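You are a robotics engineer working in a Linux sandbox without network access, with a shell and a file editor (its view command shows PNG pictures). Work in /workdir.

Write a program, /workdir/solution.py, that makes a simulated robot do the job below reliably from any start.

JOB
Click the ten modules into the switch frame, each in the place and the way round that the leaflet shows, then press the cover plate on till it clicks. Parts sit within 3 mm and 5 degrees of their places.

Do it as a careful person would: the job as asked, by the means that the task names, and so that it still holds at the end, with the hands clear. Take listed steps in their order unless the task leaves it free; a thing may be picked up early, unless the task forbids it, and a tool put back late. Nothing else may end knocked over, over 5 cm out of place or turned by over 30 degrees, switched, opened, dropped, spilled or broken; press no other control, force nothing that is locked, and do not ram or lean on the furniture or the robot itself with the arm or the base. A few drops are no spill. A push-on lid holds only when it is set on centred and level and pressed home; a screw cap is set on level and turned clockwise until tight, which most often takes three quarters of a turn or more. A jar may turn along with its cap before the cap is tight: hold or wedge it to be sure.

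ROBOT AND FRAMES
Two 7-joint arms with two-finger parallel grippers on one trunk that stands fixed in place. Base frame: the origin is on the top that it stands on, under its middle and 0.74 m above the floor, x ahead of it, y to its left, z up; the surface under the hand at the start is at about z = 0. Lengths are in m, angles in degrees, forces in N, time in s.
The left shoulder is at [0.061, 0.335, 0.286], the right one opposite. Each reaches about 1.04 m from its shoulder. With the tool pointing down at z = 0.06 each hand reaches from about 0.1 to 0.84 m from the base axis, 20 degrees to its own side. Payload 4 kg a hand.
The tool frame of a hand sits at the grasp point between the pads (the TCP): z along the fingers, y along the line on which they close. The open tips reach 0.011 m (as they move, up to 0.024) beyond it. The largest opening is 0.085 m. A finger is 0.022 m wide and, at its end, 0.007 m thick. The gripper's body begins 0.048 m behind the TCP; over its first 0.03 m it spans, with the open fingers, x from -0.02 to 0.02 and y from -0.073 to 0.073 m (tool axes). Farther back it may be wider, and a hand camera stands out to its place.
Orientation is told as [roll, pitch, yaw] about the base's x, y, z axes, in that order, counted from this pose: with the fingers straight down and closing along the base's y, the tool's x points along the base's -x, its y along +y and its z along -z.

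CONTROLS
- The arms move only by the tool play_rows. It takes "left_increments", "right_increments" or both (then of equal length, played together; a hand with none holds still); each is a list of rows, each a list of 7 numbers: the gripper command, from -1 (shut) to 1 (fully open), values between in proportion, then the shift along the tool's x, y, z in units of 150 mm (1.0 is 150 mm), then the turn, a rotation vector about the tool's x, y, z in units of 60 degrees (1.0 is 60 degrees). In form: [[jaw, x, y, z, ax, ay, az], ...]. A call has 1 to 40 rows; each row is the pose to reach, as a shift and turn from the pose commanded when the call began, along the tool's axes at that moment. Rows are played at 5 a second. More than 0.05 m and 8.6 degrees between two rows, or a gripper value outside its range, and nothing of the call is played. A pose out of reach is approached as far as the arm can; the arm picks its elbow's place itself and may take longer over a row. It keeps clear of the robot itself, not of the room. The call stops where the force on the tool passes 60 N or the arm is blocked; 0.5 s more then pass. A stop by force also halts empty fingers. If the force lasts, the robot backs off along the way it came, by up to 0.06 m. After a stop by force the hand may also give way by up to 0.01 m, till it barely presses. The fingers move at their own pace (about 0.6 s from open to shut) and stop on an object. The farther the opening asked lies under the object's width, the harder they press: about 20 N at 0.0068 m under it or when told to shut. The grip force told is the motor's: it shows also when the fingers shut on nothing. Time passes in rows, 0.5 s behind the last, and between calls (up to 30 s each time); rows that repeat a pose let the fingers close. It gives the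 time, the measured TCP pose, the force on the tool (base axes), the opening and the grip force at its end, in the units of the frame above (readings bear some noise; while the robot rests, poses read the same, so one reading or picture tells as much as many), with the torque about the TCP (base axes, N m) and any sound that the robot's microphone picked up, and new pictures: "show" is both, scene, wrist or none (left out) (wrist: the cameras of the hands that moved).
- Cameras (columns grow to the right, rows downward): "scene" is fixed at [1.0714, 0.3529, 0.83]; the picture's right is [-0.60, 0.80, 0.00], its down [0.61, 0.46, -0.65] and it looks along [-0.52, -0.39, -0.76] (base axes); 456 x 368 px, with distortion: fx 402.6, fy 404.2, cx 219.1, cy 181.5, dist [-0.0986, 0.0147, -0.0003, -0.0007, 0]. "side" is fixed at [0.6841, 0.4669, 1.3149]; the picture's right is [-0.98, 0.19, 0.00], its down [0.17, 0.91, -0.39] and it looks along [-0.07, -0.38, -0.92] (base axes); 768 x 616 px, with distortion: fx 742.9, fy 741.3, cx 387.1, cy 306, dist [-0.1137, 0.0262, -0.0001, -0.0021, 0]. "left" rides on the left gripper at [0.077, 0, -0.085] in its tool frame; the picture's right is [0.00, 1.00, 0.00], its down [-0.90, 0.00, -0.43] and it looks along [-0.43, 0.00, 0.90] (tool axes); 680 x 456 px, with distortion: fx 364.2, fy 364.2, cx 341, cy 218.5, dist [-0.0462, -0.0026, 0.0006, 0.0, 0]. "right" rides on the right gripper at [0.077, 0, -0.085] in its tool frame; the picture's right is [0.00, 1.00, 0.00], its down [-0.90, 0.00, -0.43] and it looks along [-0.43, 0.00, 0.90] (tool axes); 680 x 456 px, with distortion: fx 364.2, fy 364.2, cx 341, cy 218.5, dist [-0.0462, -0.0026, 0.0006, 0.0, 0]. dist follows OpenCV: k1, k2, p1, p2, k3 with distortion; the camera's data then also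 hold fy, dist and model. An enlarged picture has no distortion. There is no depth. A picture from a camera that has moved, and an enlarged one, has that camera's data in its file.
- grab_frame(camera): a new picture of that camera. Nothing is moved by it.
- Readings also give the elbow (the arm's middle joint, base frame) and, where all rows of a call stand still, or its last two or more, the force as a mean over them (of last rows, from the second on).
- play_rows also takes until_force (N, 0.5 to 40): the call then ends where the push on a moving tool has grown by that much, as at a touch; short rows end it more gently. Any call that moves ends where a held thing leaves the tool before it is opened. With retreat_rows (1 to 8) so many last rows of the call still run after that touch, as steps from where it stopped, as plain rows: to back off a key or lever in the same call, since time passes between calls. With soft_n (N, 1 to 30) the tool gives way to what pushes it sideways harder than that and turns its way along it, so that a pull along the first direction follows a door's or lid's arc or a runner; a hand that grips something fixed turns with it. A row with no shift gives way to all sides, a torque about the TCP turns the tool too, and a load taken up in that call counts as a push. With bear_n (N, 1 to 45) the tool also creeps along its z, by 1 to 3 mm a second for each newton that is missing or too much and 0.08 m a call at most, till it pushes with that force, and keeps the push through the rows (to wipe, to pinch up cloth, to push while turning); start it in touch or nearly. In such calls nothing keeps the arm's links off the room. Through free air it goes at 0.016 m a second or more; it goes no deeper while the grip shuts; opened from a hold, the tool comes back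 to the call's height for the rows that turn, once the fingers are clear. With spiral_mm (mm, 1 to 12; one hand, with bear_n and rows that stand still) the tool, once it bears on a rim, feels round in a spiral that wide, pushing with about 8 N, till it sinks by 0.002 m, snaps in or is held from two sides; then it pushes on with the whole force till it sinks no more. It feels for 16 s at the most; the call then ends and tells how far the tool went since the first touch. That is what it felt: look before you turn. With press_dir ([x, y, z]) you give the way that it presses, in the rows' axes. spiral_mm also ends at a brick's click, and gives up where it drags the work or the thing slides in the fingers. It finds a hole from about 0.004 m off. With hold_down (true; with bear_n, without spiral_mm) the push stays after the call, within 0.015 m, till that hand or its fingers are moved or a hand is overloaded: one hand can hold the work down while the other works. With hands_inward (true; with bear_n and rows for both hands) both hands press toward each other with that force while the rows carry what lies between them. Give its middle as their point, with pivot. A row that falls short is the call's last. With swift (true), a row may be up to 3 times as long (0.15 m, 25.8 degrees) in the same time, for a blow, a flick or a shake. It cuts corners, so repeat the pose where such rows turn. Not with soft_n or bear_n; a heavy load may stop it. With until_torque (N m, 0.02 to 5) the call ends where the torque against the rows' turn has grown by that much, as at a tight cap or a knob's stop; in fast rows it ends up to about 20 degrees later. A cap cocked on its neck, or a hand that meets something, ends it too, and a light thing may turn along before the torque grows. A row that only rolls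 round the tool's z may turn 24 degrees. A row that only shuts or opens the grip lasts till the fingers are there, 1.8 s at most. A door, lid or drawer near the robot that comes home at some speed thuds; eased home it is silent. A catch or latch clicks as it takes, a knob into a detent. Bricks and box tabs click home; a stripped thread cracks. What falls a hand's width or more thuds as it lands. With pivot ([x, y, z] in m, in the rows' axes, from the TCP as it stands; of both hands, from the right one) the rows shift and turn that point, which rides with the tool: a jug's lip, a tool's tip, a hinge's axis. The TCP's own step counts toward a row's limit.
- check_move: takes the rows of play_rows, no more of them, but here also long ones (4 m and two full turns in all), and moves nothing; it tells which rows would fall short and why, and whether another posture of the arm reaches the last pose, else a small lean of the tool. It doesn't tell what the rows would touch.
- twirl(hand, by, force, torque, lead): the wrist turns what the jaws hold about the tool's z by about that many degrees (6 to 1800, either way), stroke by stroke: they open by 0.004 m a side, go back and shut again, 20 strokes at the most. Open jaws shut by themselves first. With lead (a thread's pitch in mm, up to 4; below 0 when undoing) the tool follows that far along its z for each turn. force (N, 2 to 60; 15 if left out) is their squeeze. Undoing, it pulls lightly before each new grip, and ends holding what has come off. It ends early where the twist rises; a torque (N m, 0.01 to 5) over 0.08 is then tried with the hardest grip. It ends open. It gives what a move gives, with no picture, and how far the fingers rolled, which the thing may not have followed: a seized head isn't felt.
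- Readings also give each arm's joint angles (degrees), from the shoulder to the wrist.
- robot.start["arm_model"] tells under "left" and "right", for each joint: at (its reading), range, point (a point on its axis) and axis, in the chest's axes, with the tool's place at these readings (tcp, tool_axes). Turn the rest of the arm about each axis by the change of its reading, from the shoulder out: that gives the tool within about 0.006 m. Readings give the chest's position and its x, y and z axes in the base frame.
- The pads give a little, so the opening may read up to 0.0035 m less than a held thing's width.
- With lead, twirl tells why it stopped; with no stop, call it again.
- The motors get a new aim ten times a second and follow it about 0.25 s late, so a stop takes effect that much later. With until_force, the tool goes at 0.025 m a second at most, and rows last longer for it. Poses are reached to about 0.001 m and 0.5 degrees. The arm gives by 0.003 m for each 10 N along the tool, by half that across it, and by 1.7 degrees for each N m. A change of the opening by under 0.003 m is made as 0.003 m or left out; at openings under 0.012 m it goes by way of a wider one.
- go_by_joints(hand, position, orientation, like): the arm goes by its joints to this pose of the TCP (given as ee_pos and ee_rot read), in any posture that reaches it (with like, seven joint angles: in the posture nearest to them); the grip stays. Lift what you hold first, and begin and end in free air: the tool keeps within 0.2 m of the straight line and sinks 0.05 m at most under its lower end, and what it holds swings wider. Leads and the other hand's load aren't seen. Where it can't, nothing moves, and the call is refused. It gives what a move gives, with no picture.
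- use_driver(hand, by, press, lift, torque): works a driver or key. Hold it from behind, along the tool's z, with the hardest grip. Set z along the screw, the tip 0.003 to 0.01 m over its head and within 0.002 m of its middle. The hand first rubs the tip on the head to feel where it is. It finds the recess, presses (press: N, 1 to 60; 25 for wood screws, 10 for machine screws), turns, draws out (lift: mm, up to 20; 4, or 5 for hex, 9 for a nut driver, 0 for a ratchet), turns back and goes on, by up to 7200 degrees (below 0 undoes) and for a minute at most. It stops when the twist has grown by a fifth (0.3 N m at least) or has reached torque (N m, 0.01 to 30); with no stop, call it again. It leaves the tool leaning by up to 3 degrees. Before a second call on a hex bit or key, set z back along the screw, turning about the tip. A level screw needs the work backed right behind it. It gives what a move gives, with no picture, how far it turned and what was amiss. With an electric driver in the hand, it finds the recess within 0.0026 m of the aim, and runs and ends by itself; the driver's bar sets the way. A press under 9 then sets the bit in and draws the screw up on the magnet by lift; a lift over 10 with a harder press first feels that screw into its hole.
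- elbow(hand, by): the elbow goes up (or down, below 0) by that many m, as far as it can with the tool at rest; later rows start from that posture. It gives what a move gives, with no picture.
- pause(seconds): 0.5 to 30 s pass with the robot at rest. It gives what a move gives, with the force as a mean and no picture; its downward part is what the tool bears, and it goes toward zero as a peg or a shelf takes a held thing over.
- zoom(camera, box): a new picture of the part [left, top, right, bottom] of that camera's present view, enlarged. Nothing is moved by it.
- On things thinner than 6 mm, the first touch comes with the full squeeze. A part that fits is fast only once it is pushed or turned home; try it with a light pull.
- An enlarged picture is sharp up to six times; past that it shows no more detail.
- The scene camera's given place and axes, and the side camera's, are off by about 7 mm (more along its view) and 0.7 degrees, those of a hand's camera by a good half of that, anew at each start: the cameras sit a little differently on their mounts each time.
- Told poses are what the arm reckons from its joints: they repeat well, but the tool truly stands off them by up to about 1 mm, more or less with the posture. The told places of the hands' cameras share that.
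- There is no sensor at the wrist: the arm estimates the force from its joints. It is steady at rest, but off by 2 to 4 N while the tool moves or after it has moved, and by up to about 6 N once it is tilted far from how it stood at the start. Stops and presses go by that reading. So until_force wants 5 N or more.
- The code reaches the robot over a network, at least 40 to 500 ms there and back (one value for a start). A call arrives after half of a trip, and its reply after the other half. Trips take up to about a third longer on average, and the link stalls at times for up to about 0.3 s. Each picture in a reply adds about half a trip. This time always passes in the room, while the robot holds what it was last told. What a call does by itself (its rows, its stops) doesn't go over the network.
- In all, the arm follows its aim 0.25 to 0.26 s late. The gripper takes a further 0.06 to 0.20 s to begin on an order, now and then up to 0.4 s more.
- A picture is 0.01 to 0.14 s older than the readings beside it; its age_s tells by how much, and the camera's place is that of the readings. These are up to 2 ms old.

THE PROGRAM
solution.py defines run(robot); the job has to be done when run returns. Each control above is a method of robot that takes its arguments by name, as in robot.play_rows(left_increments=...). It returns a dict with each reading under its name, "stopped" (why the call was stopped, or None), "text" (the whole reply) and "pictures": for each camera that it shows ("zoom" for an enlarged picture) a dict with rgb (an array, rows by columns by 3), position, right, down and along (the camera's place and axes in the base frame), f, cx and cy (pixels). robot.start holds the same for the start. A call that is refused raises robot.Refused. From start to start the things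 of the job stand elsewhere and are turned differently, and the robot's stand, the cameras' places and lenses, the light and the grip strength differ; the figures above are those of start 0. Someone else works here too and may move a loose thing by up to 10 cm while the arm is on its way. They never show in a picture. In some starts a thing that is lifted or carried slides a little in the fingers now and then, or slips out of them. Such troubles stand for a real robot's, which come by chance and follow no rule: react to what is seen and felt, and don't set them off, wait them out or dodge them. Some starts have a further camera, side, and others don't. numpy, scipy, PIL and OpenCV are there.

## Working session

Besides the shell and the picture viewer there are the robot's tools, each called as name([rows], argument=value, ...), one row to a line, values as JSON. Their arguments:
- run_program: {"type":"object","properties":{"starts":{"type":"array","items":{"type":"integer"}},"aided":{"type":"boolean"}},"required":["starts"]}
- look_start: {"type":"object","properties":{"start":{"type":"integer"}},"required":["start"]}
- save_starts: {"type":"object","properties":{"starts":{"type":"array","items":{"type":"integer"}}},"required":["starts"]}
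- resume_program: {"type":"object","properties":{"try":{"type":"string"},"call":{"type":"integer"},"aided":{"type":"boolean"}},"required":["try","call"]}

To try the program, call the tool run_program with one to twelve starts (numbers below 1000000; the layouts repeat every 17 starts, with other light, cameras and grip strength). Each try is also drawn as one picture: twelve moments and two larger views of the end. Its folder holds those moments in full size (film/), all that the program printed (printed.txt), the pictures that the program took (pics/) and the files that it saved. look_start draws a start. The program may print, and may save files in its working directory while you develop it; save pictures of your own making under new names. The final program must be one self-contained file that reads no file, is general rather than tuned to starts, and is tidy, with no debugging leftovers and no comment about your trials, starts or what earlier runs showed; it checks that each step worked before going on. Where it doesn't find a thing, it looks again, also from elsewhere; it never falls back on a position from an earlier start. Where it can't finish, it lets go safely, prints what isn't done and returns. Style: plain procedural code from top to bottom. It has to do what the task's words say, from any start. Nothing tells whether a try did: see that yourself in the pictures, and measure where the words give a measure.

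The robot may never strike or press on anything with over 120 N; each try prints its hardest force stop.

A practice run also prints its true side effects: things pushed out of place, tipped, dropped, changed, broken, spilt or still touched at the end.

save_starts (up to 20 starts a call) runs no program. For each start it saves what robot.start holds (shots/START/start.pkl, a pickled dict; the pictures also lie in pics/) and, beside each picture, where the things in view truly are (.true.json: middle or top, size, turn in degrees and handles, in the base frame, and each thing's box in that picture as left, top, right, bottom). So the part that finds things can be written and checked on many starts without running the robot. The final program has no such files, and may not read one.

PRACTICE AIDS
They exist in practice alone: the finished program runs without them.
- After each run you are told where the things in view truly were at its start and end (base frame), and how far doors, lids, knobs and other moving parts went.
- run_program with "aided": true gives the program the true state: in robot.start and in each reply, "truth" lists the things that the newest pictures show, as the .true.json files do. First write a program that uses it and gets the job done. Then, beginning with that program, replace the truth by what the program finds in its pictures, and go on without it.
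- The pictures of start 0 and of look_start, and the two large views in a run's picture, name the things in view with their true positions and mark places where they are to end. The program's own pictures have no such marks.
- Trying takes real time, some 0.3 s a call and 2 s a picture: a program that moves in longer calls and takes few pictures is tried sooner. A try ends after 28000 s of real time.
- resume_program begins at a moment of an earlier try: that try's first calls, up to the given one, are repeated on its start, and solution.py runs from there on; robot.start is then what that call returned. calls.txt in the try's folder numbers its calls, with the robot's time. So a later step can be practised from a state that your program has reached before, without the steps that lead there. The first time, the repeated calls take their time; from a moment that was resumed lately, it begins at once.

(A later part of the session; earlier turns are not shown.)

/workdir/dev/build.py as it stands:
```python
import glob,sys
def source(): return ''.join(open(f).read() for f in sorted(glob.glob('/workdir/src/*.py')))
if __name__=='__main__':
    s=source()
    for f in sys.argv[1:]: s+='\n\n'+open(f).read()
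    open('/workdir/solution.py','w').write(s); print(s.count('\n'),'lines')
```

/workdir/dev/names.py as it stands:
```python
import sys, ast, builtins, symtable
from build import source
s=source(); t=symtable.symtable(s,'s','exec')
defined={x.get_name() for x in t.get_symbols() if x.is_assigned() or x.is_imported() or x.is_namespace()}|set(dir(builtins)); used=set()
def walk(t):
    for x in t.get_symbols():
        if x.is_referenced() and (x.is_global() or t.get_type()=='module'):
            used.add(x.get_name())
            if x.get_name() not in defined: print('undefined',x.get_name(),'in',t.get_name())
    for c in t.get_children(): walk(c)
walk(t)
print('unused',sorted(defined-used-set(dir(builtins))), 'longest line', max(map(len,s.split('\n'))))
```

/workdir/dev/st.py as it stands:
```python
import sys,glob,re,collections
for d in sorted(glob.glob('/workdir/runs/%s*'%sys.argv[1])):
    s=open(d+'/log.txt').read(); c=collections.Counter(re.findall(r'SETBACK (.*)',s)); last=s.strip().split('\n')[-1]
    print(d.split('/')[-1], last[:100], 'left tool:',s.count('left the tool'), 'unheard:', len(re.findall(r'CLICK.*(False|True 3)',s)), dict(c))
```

```bash
cd /workdir && sed -n 168,192p runs/022_start43/log.txt | cut -c1-260; echo; sed -n 173,186p runs/022_start44/log.txt | cut -c1-200; echo; sed -n 355,368p runs/022_start44/log.txt | cut -c1-200; echo; sed -n 490,502p runs/022_start84/log.txt | cut -c1-200; grep -c REFUSED runs/02[12]_*/log.txt
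```

```text
[158 358s]  slide {'gap': 0.0596, 'rest': 0} False z 376.1 F [-0.8, 0.8, -0.6] gap 0.0596
[158 358s]  vias 1
[160 367s]  travel right (491.7 -135.2 79.9 | -158.1 30.0) q [  5.  34. -27. 130. 126.  20.  54.] dq 1.5
[161 367s] again None/side (551.9 -110.6 9.9 | 21.6 84.4) judged [(0.7, 0.8), (0.7, 0.8)]
[162 369s]  slide {'rest': 1} [-0.1 -0.5 -0.1] z 59.1 F [-0.5, 3.3, -1.9] gap 0.0596
[163 372s]  slide {'step': 0.005, 'until_force': 10} [0.4 0.3 0.2] z 29.0 F [-2.0, 1.5, -1.3] gap 0.0596
[164 374s]  slide {'gap': 0, 'rest': 0} False z 29.2 F [-1.2, 2.6, -2.0] gap 0.0444
[165 376s]  slide {'step': 0.012, 'rest': 0} [0.6 0.2 0.3] z 89.5 F [-1.6, 1.9, -1.0] gap 0.0444
[165 376s] REFUSED go_by_joints was refused: it found no way there; nothing moved
[165 376s]  vias 1
[165 376s] REFUSED go_by_joints was refused: it found no way there; nothing moved
[165 376s]  vias 1
[165 376s] REFUSED go_by_joints was refused: it found no way there; nothing moved
[165 376s]  vias 1
[165 376s] REFUSED go_by_joints was refused: it found no way there; nothing moved
[165 376s] travel SETBACK the arm found no way
[166 379s]  slide {'step': 0.012, 'rest': 1} [-0.6 -0.4 -0.6] z 117.2 F [-1.1, 2.1, -2.9] gap 0.0444
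[167 379s] held: slip [-0.1  0.4 -0.1] [ 0.1 -0.1  0. ] True like 0.77 sup 0.98 gap 0.0444 9
[167 379s]  vias 1
[167 379s] REFUSED go_by_joints was refused: it found no way there; nothing moved
[167 379s]  vias 1
[167 379s] REFUSED go_by_joints was refused: it found no way there; nothing moved
[167 379s]  vias 2
[171 393s]  travel right (361.5 -40.2 96.9 | -30.0 54.7) q [  7.  57. -18.  85. -26.  78. 143.] dq 0.9
[172 393s] held: slip [-1.4  0.9  1.3] [ 0.1 -1.2 -0. ] True like 0.86 sup 1.00 gap 0.0444 9

[162 401s] held: slip [-0.2  0.4 -0.5] [-0.   0.2  0.1] True like 0.86 sup 0.98 gap 0.0444 9
[163 403s]  slide {'rest': 1} [ 0.  -0.  -0.6] z 82.0 F [-1.4, 2.5, -2.9] gap 0.0444
[164 406s]  slide {'step': 0.005, 'until_force': 8} [-0.1  0.4  1.7] z 38.3 F [0.0, 2.6, 1.9] gap 0.0444
[165 408s]  slide {'gap': 0.0594, 'rest': 0} False z 36.3 F [-1.3, 3.2, -0.4] gap 0.0595
[166 410s]  slide {'step': 0.012, 'rest': 1} [-0.1 -0.5  1.1] z 72.6 F [-0.2, 1.5, -2.5] gap 0.0595
[167 410s] again None/upright (376.0 132.8 0.6 | -59.8 0.0) judged [(0.99, 0.8), (0.99, 0.8)]
[167 410s] next_step SETBACK a module's face could not be read
[167 410s] recovered None
[167 410s] plan_move None/side (466.8 -170.3 9.0 | 18.8 84.6) ('right tilt 0 w 44.6 gap 59.6 cost 2.1', '->', 'side', '(264.2 133.5 8.9 | -240.0 84.6)')
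[168 418s]  slide {'gap': 0.0596, 'rest': 0} False z 72.4 F [-0.1, 1.4, -2.5] gap 0.0595
[168 418s]  vias 2
[172 429s]  travel right (441.8 -178.8 87.3 | 18.8 0.0) q [ 40.  34.  27. 111. -23.  40.  19.] dq 2.0
[173 429s] again None/side (466.5 -171.1 9.9 | 18.7 84.6) judged [(0.95, 0.8), (0.94, 0.8)]
[174 431s]  slide {'rest': 1} [-0.5 -0.1 -0.6] z 62.6 F [0.2, 1.6, 0.4] gap 0.0595

[326 766s] held: slip [-1.2  0.7 -0.6] [ 0.1 -0.3  0.2] True like 0.83 sup 1.00 gap 0.0444 9
[327 768s]  slide {'rest': 1} [-0.1 -0.6 -0.1] z 82.7 F [1.5, 2.0, -1.5] gap 0.0444
[328 772s]  slide {'step': 0.005, 'until_force': 8} [0.3 0.  1.9] z 38.7 F [0.3, 2.6, 2.6] gap 0.0444
[329 773s]  slide {'gap': 0.0594, 'rest': 0} False z 38.6 F [-0.7, 2.5, -1.2] gap 0.0595
[330 776s]  slide {'step': 0.012, 'rest': 1} [ 0.1 -0.5 -1. ] z 72.2 F [1.1, 2.2, -2.4] gap 0.0595
[331 776s] again None/upright (324.3 12.5 0.5 | -30.3 0.2) judged [(0.96, 0.8), (0.96, 0.8)]
[331 776s] next_step SETBACK a module's face could not be read
[331 776s] recovered None
[332 779s]  travel right (367.4 -3.6 131.8 | 160.0 18.6) q [ 31.  37.  -8.  92. -12.  62. 129.] dq 0.9
[333 779s] again light switch/upright (323.8 12.8 1.3 | -30.2 0.2) judged [(1.0, 0.8), (1.0, 0.8)]
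[333 779s] plan_fit light switch/upright (323.8 12.8 1.3 | -30.2 0.2) (0, 4) ('right tilt 0 w 44.6 gap 59.6 cost 1.9', array([ 35.,  48.,   7.,  67.,  -5.,  66., -29.]))
[334 781s]  slide {'gap': 0.0596, 'rest': 0} False z 131.9 F [0.2, 1.4, -0.1] gap 0.0595
[335 783s]  travel right (323.9 12.8 106.6 | 149.8 0.0) q [ 59.  31.   9. 106.  -7.  43. 104.] dq 1.1
[336 783s] again light switch/upright (323.2 12.8 1.4 | -30.1 0.2) judged [(1.0, 0.8), (1.0, 0.8)]

[464 1027s]  slide {'step': 0.012, 'rest': 1} [-0.4  0.2 -0.5] z 142.5 F [-1.3, 1.5, 0.2] gap 0.0
[464 1027s] CLICK socket (1, 2) True 1
[464 1027s] plan_fit indicator/upright (243.6 59.9 0.9 | -0.1 0.0) (1, 1) ('right tilt -24 w 44.6 gap 59.6 cost 0.6', array([ 59.,  46., -21.,  78.,  39.,  42., 129.]))
[465 1029s]  slide {'gap': 0.0596, 'rest': 0} False z 142.2 F [-1.0, 1.6, 0.1] gap 0.0597
[465 1029s]  vias 1
[467 1032s]  travel right (277.6 59.9 103.6 | -0.1 24.0) q [ 44.  43.  -7.  89. -15.  65. -42.] dq 0.2
[468 1032s] again blank/upright (243.6 60.4 1.1 | -0.3 0.0) judged [(0.98, 0.76), (0.98, 0.76)]
[468 1032s] next_step SETBACK the part cannot be taken as planned
[468 1032s] recovered None
[468 1032s] plan_fit blank/upright (183.1 75.2 -0.0 | -0.1 0.2) (1, 3) ('right tilt -16 w 44.6 gap 59.6 cost 0.5', array([ 58.,  43., -22.,  82.,  30.,  47., 133.]))
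[469 1034s]  slide {'gap': 0.0596, 'rest': 0} False z 103.9 F [0.7, 0.5, 0.5] gap 0.0597
[470 1036s]  travel right (205.8 75.2 105.2 | -0.1 16.0) q [ 55.  36.  -8. 100. -12.  53. -54.] dq 0.2
[471 1036s] again blank/upright (183.5 75.9 0.9 | -0.1 0.2) judged [(1.0, 0.8), (1.0, 0.8)]
runs/021_start43/log.txt:1
runs/021_start44/log.txt:2
runs/021_start45/log.txt:0
runs/021_start47/log.txt:1
runs/021_start49/log.txt:0
runs/021_start51/log.txt:0
runs/021_start53/log.txt:1
runs/021_start65/log.txt:0
runs/021_start67/log.txt:1
runs/021_start84/log.txt:0
runs/022_start21/log.txt:0
runs/022_start27/log.txt:0
runs/022_start43/log.txt:6
runs/022_start44/log.txt:0
runs/022_start51/log.txt:0
runs/022_start84/log.txt:0
```

run_program(starts=[13,33,26,48], aided=true)

```text
start 13: the program ran to its end; ended at 1776 s after 978 calls; force stops 0; side effects: none; picture: runs/023_start13/film.png
truly, at the start (base frame, m): light switch middle [0.538, -0.191, 0.011], turned 35.0 degrees; light switch middle [0.132, -0.08, 0.011], turned 174.0 degrees; fan regulator middle [0.261, 0.066, 0.022], turned -164.0 degrees; light switch middle [0.103, -0.154, 0.011], turned -171.0 degrees; light switch middle [0.384, -0.184, 0.011], turned 42.0 degrees; power switch middle [0.408, -0.106, 0.011], turned -105.0 degrees; indicator module middle [0.276, -0.047, 0.011], turned 85.0 degrees; socket module middle [0.568, 0.182, 0.016], turned -51.0 degrees; blank module middle [0.203, -0.161, 0.01], turned -129.0 degrees; charger module middle [0.269, 0.181, 0.01], turned 167.0 degrees; cover plate middle [0.642, -0.063, 0.022], turned -178.0 degrees; leaflet middle [0.419, -0.353, 0.133], turned 179.0 degrees; batten rest middle [0.642, -0.063, 0.009], turned 179.0 degrees
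truly, at the end (base frame, m): light switch middle [0.476, -0.014, 0.044], turned -180.0 degrees; light switch middle [0.386, -0.014, 0.044], turned -180.0 degrees; fan regulator middle [0.42, -0.014, 0.048], turned -180.0 degrees; light switch middle [0.364, -0.014, 0.044], turned -180.0 degrees; light switch middle [0.454, -0.014, 0.044], turned -180.0 degrees; power switch middle [0.476, 0.058, 0.044], turned -180.0 degrees; indicator module middle [0.454, 0.058, 0.043], turned 180.0 degrees; socket module middle [0.42, 0.058, 0.042], turned -180.0 degrees; blank module middle [0.386, 0.058, 0.042], turned -180.0 degrees; charger module middle [0.364, 0.058, 0.042], turned 180.0 degrees; cover plate middle [0.42, 0.022, 0.052], turned 180.0 degrees; leaflet middle [0.419, -0.353, 0.133], turned 179.0 degrees

start 33: the program ran to its end; ended at 1683 s after 966 calls; force stops 0; side effects: none; picture: runs/023_start33/film.png
truly, at the start (base frame, m): light switch middle [0.332, 0.073, 0.011], turned -31.0 degrees; light switch middle [0.125, 0.116, 0.011], turned 18.0 degrees; fan regulator middle [0.07, -0.097, 0.022], turned 145.0 degrees; light switch middle [0.504, 0.139, 0.011], turned 136.0 degrees; light switch middle [0.162, 0.01, 0.011], turned 88.0 degrees; power switch middle [0.396, 0.103, 0.011], turned -167.0 degrees; indicator module middle [0.379, -0.013, 0.011], turned 58.0 degrees; socket module middle [0.562, 0.2, 0.016], turned -169.0 degrees; blank module middle [0.405, -0.201, 0.01], turned -50.0 degrees; charger module middle [0.209, 0.136, 0.01], turned 139.0 degrees; cover plate middle [0.547, 0.419, 0.022], turned -150.0 degrees; leaflet middle [0.613, -0.019, 0.133], turned -135.0 degrees; batten rest middle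 [0.547, 0.419, 0.009], turned -153.0 degrees
truly, at the end (base frame, m): light switch middle [0.401, 0.24, 0.044], turned -135.0 degrees; light switch middle [0.338, 0.177, 0.044], turned -135.0 degrees; fan regulator middle [0.378, 0.216, 0.048], turned -135.0 degrees; light switch middle [0.417, 0.256, 0.044], turned -135.0 degrees; light switch middle [0.354, 0.193, 0.044], turned -135.0 degrees; power switch middle [0.366, 0.307, 0.044], turned -135.0 degrees; indicator module middle [0.351, 0.291, 0.043], turned -135.0 degrees; socket module middle [0.327, 0.267, 0.042], turned -135.0 degrees; blank module middle [0.303, 0.243, 0.042], turned -135.0 degrees; charger module middle [0.287, 0.228, 0.042], turned -135.0 degrees; cover plate middle [0.352, 0.242, 0.052], turned -135.0 degrees; insulating tape roll middle [0.31, -0.366, 0.009], turned -135.0 degrees

start 26: the program ran to its end; ended at 2581 s after 1448 calls; force stops 0; side effects: none; picture: runs/023_start26/film.png
truly, at the start (base frame, m): light switch middle [0.664, -0.121, 0.011], turned -173.0 degrees; light switch middle [0.151, -0.068, 0.011], turned 130.0 degrees; fan regulator middle [0.405, 0.127, 0.022], turned -171.0 degrees; light switch middle [0.516, -0.193, 0.011], turned -135.0 degrees; light switch middle [0.426, -0.04, 0.011], turned -143.0 degrees; power switch middle [0.396, 0.033, 0.011], turned -75.0 degrees; indicator module middle [0.537, -0.117, 0.011], turned 22.0 degrees; socket module middle [0.795, 0.121, 0.016], turned 76.0 degrees; blank module middle [0.296, -0.23, 0.01], turned 31.0 degrees; charger module middle [0.291, -0.088, 0.01], turned -85.0 degrees; cover plate middle [0.824, -0.069, 0.022], turned -178.0 degrees; leaflet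 middle [0.627, -0.342, 0.133], turned -179.0 degrees; insulating tape roll middle [0.16, -0.378, 0.009], turned -180.0 degrees
truly, at the end (base frame, m): light switch middle [0.676, -0.014, 0.044], turned -180.0 degrees; light switch middle [0.586, -0.014, 0.044], turned -180.0 degrees; fan regulator middle [0.62, -0.014, 0.048], turned -180.0 degrees; light switch middle [0.564, -0.014, 0.044], turned -180.0 degrees; light switch middle [0.654, -0.014, 0.044], turned -180.0 degrees; power switch middle [0.676, 0.058, 0.044], turned -180.0 degrees; indicator module middle [0.654, 0.058, 0.043], turned -180.0 degrees; socket module middle [0.62, 0.058, 0.042], turned -180.0 degrees; blank module middle [0.586, 0.058, 0.042], turned -180.0 degrees; charger module middle [0.564, 0.058, 0.042], turned -180.0 degrees; cover plate middle [0.62, 0.022, 0.052], turned 180.0 degrees; insulating tape roll middle [0.16, -0.378, 0.009], turned -180.0 degrees

start 48: the program ran to its end; ended at 1499 s after 687 calls; force stops 0; side effects: none; picture: runs/023_start48/film.png
truly, at the start (base frame, m): light switch middle [0.357, -0.14, 0.011], turned -8.0 degrees; light switch middle [0.245, -0.045, 0.011], turned -92.0 degrees; fan regulator middle [0.338, -0.226, 0.022], turned 72.0 degrees; light switch middle [0.631, -0.191, 0.011], turned 118.0 degrees; light switch middle [0.376, 0.019, 0.011], turned -136.0 degrees; power switch middle [0.665, -0.086, 0.011], turned 176.0 degrees; indicator module middle [0.477, -0.03, 0.011], turned -14.0 degrees; socket module middle [0.932, 0.082, 0.016], turned 155.0 degrees; blank module middle [0.532, -0.121, 0.01], turned 45.0 degrees; charger module middle [0.442, 0.249, 0.01], turned -26.0 degrees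; cover plate middle [0.908, -0.128, 0.022], turned 176.0 degrees; leaflet middle [0.62, -0.346, 0.133], turned -180.0 degrees; insulating tape roll middle [0.16, -0.378, 0.009], turned -180.0 degrees
truly, at the end (base frame, m): light switch middle [0.654, -0.014, 0.044], turned -180.0 degrees; light switch middle [0.586, -0.014, 0.044], turned -180.0 degrees; fan regulator middle [0.62, -0.014, 0.048], turned -180.0 degrees; light switch middle [0.564, -0.014, 0.044], turned 180.0 degrees; light switch middle [0.676, -0.014, 0.044], turned -180.0 degrees; power switch middle [0.448, -0.169, 0.018], turned 89.0 degrees; indicator module middle [0.428, -0.063, 0.017], turned -30.0 degrees; socket module middle [0.62, 0.057, 0.055], turned -90.0 degrees; blank module middle [0.586, 0.058, 0.043], turned -180.0 degrees; charger module middle [0.968, -0.026, 0.01], turned 97.0 degrees; cover plate middle [0.908, -0.128, 0.022], turned 176.0 degrees; batten rest middle [0.908, -0.128, 0.009], turned 173.0 degrees; leaflet middle [0.62, -0.346, 0.133], turned -180.0 degrees
CRASH RuntimeError('dev guard')
```

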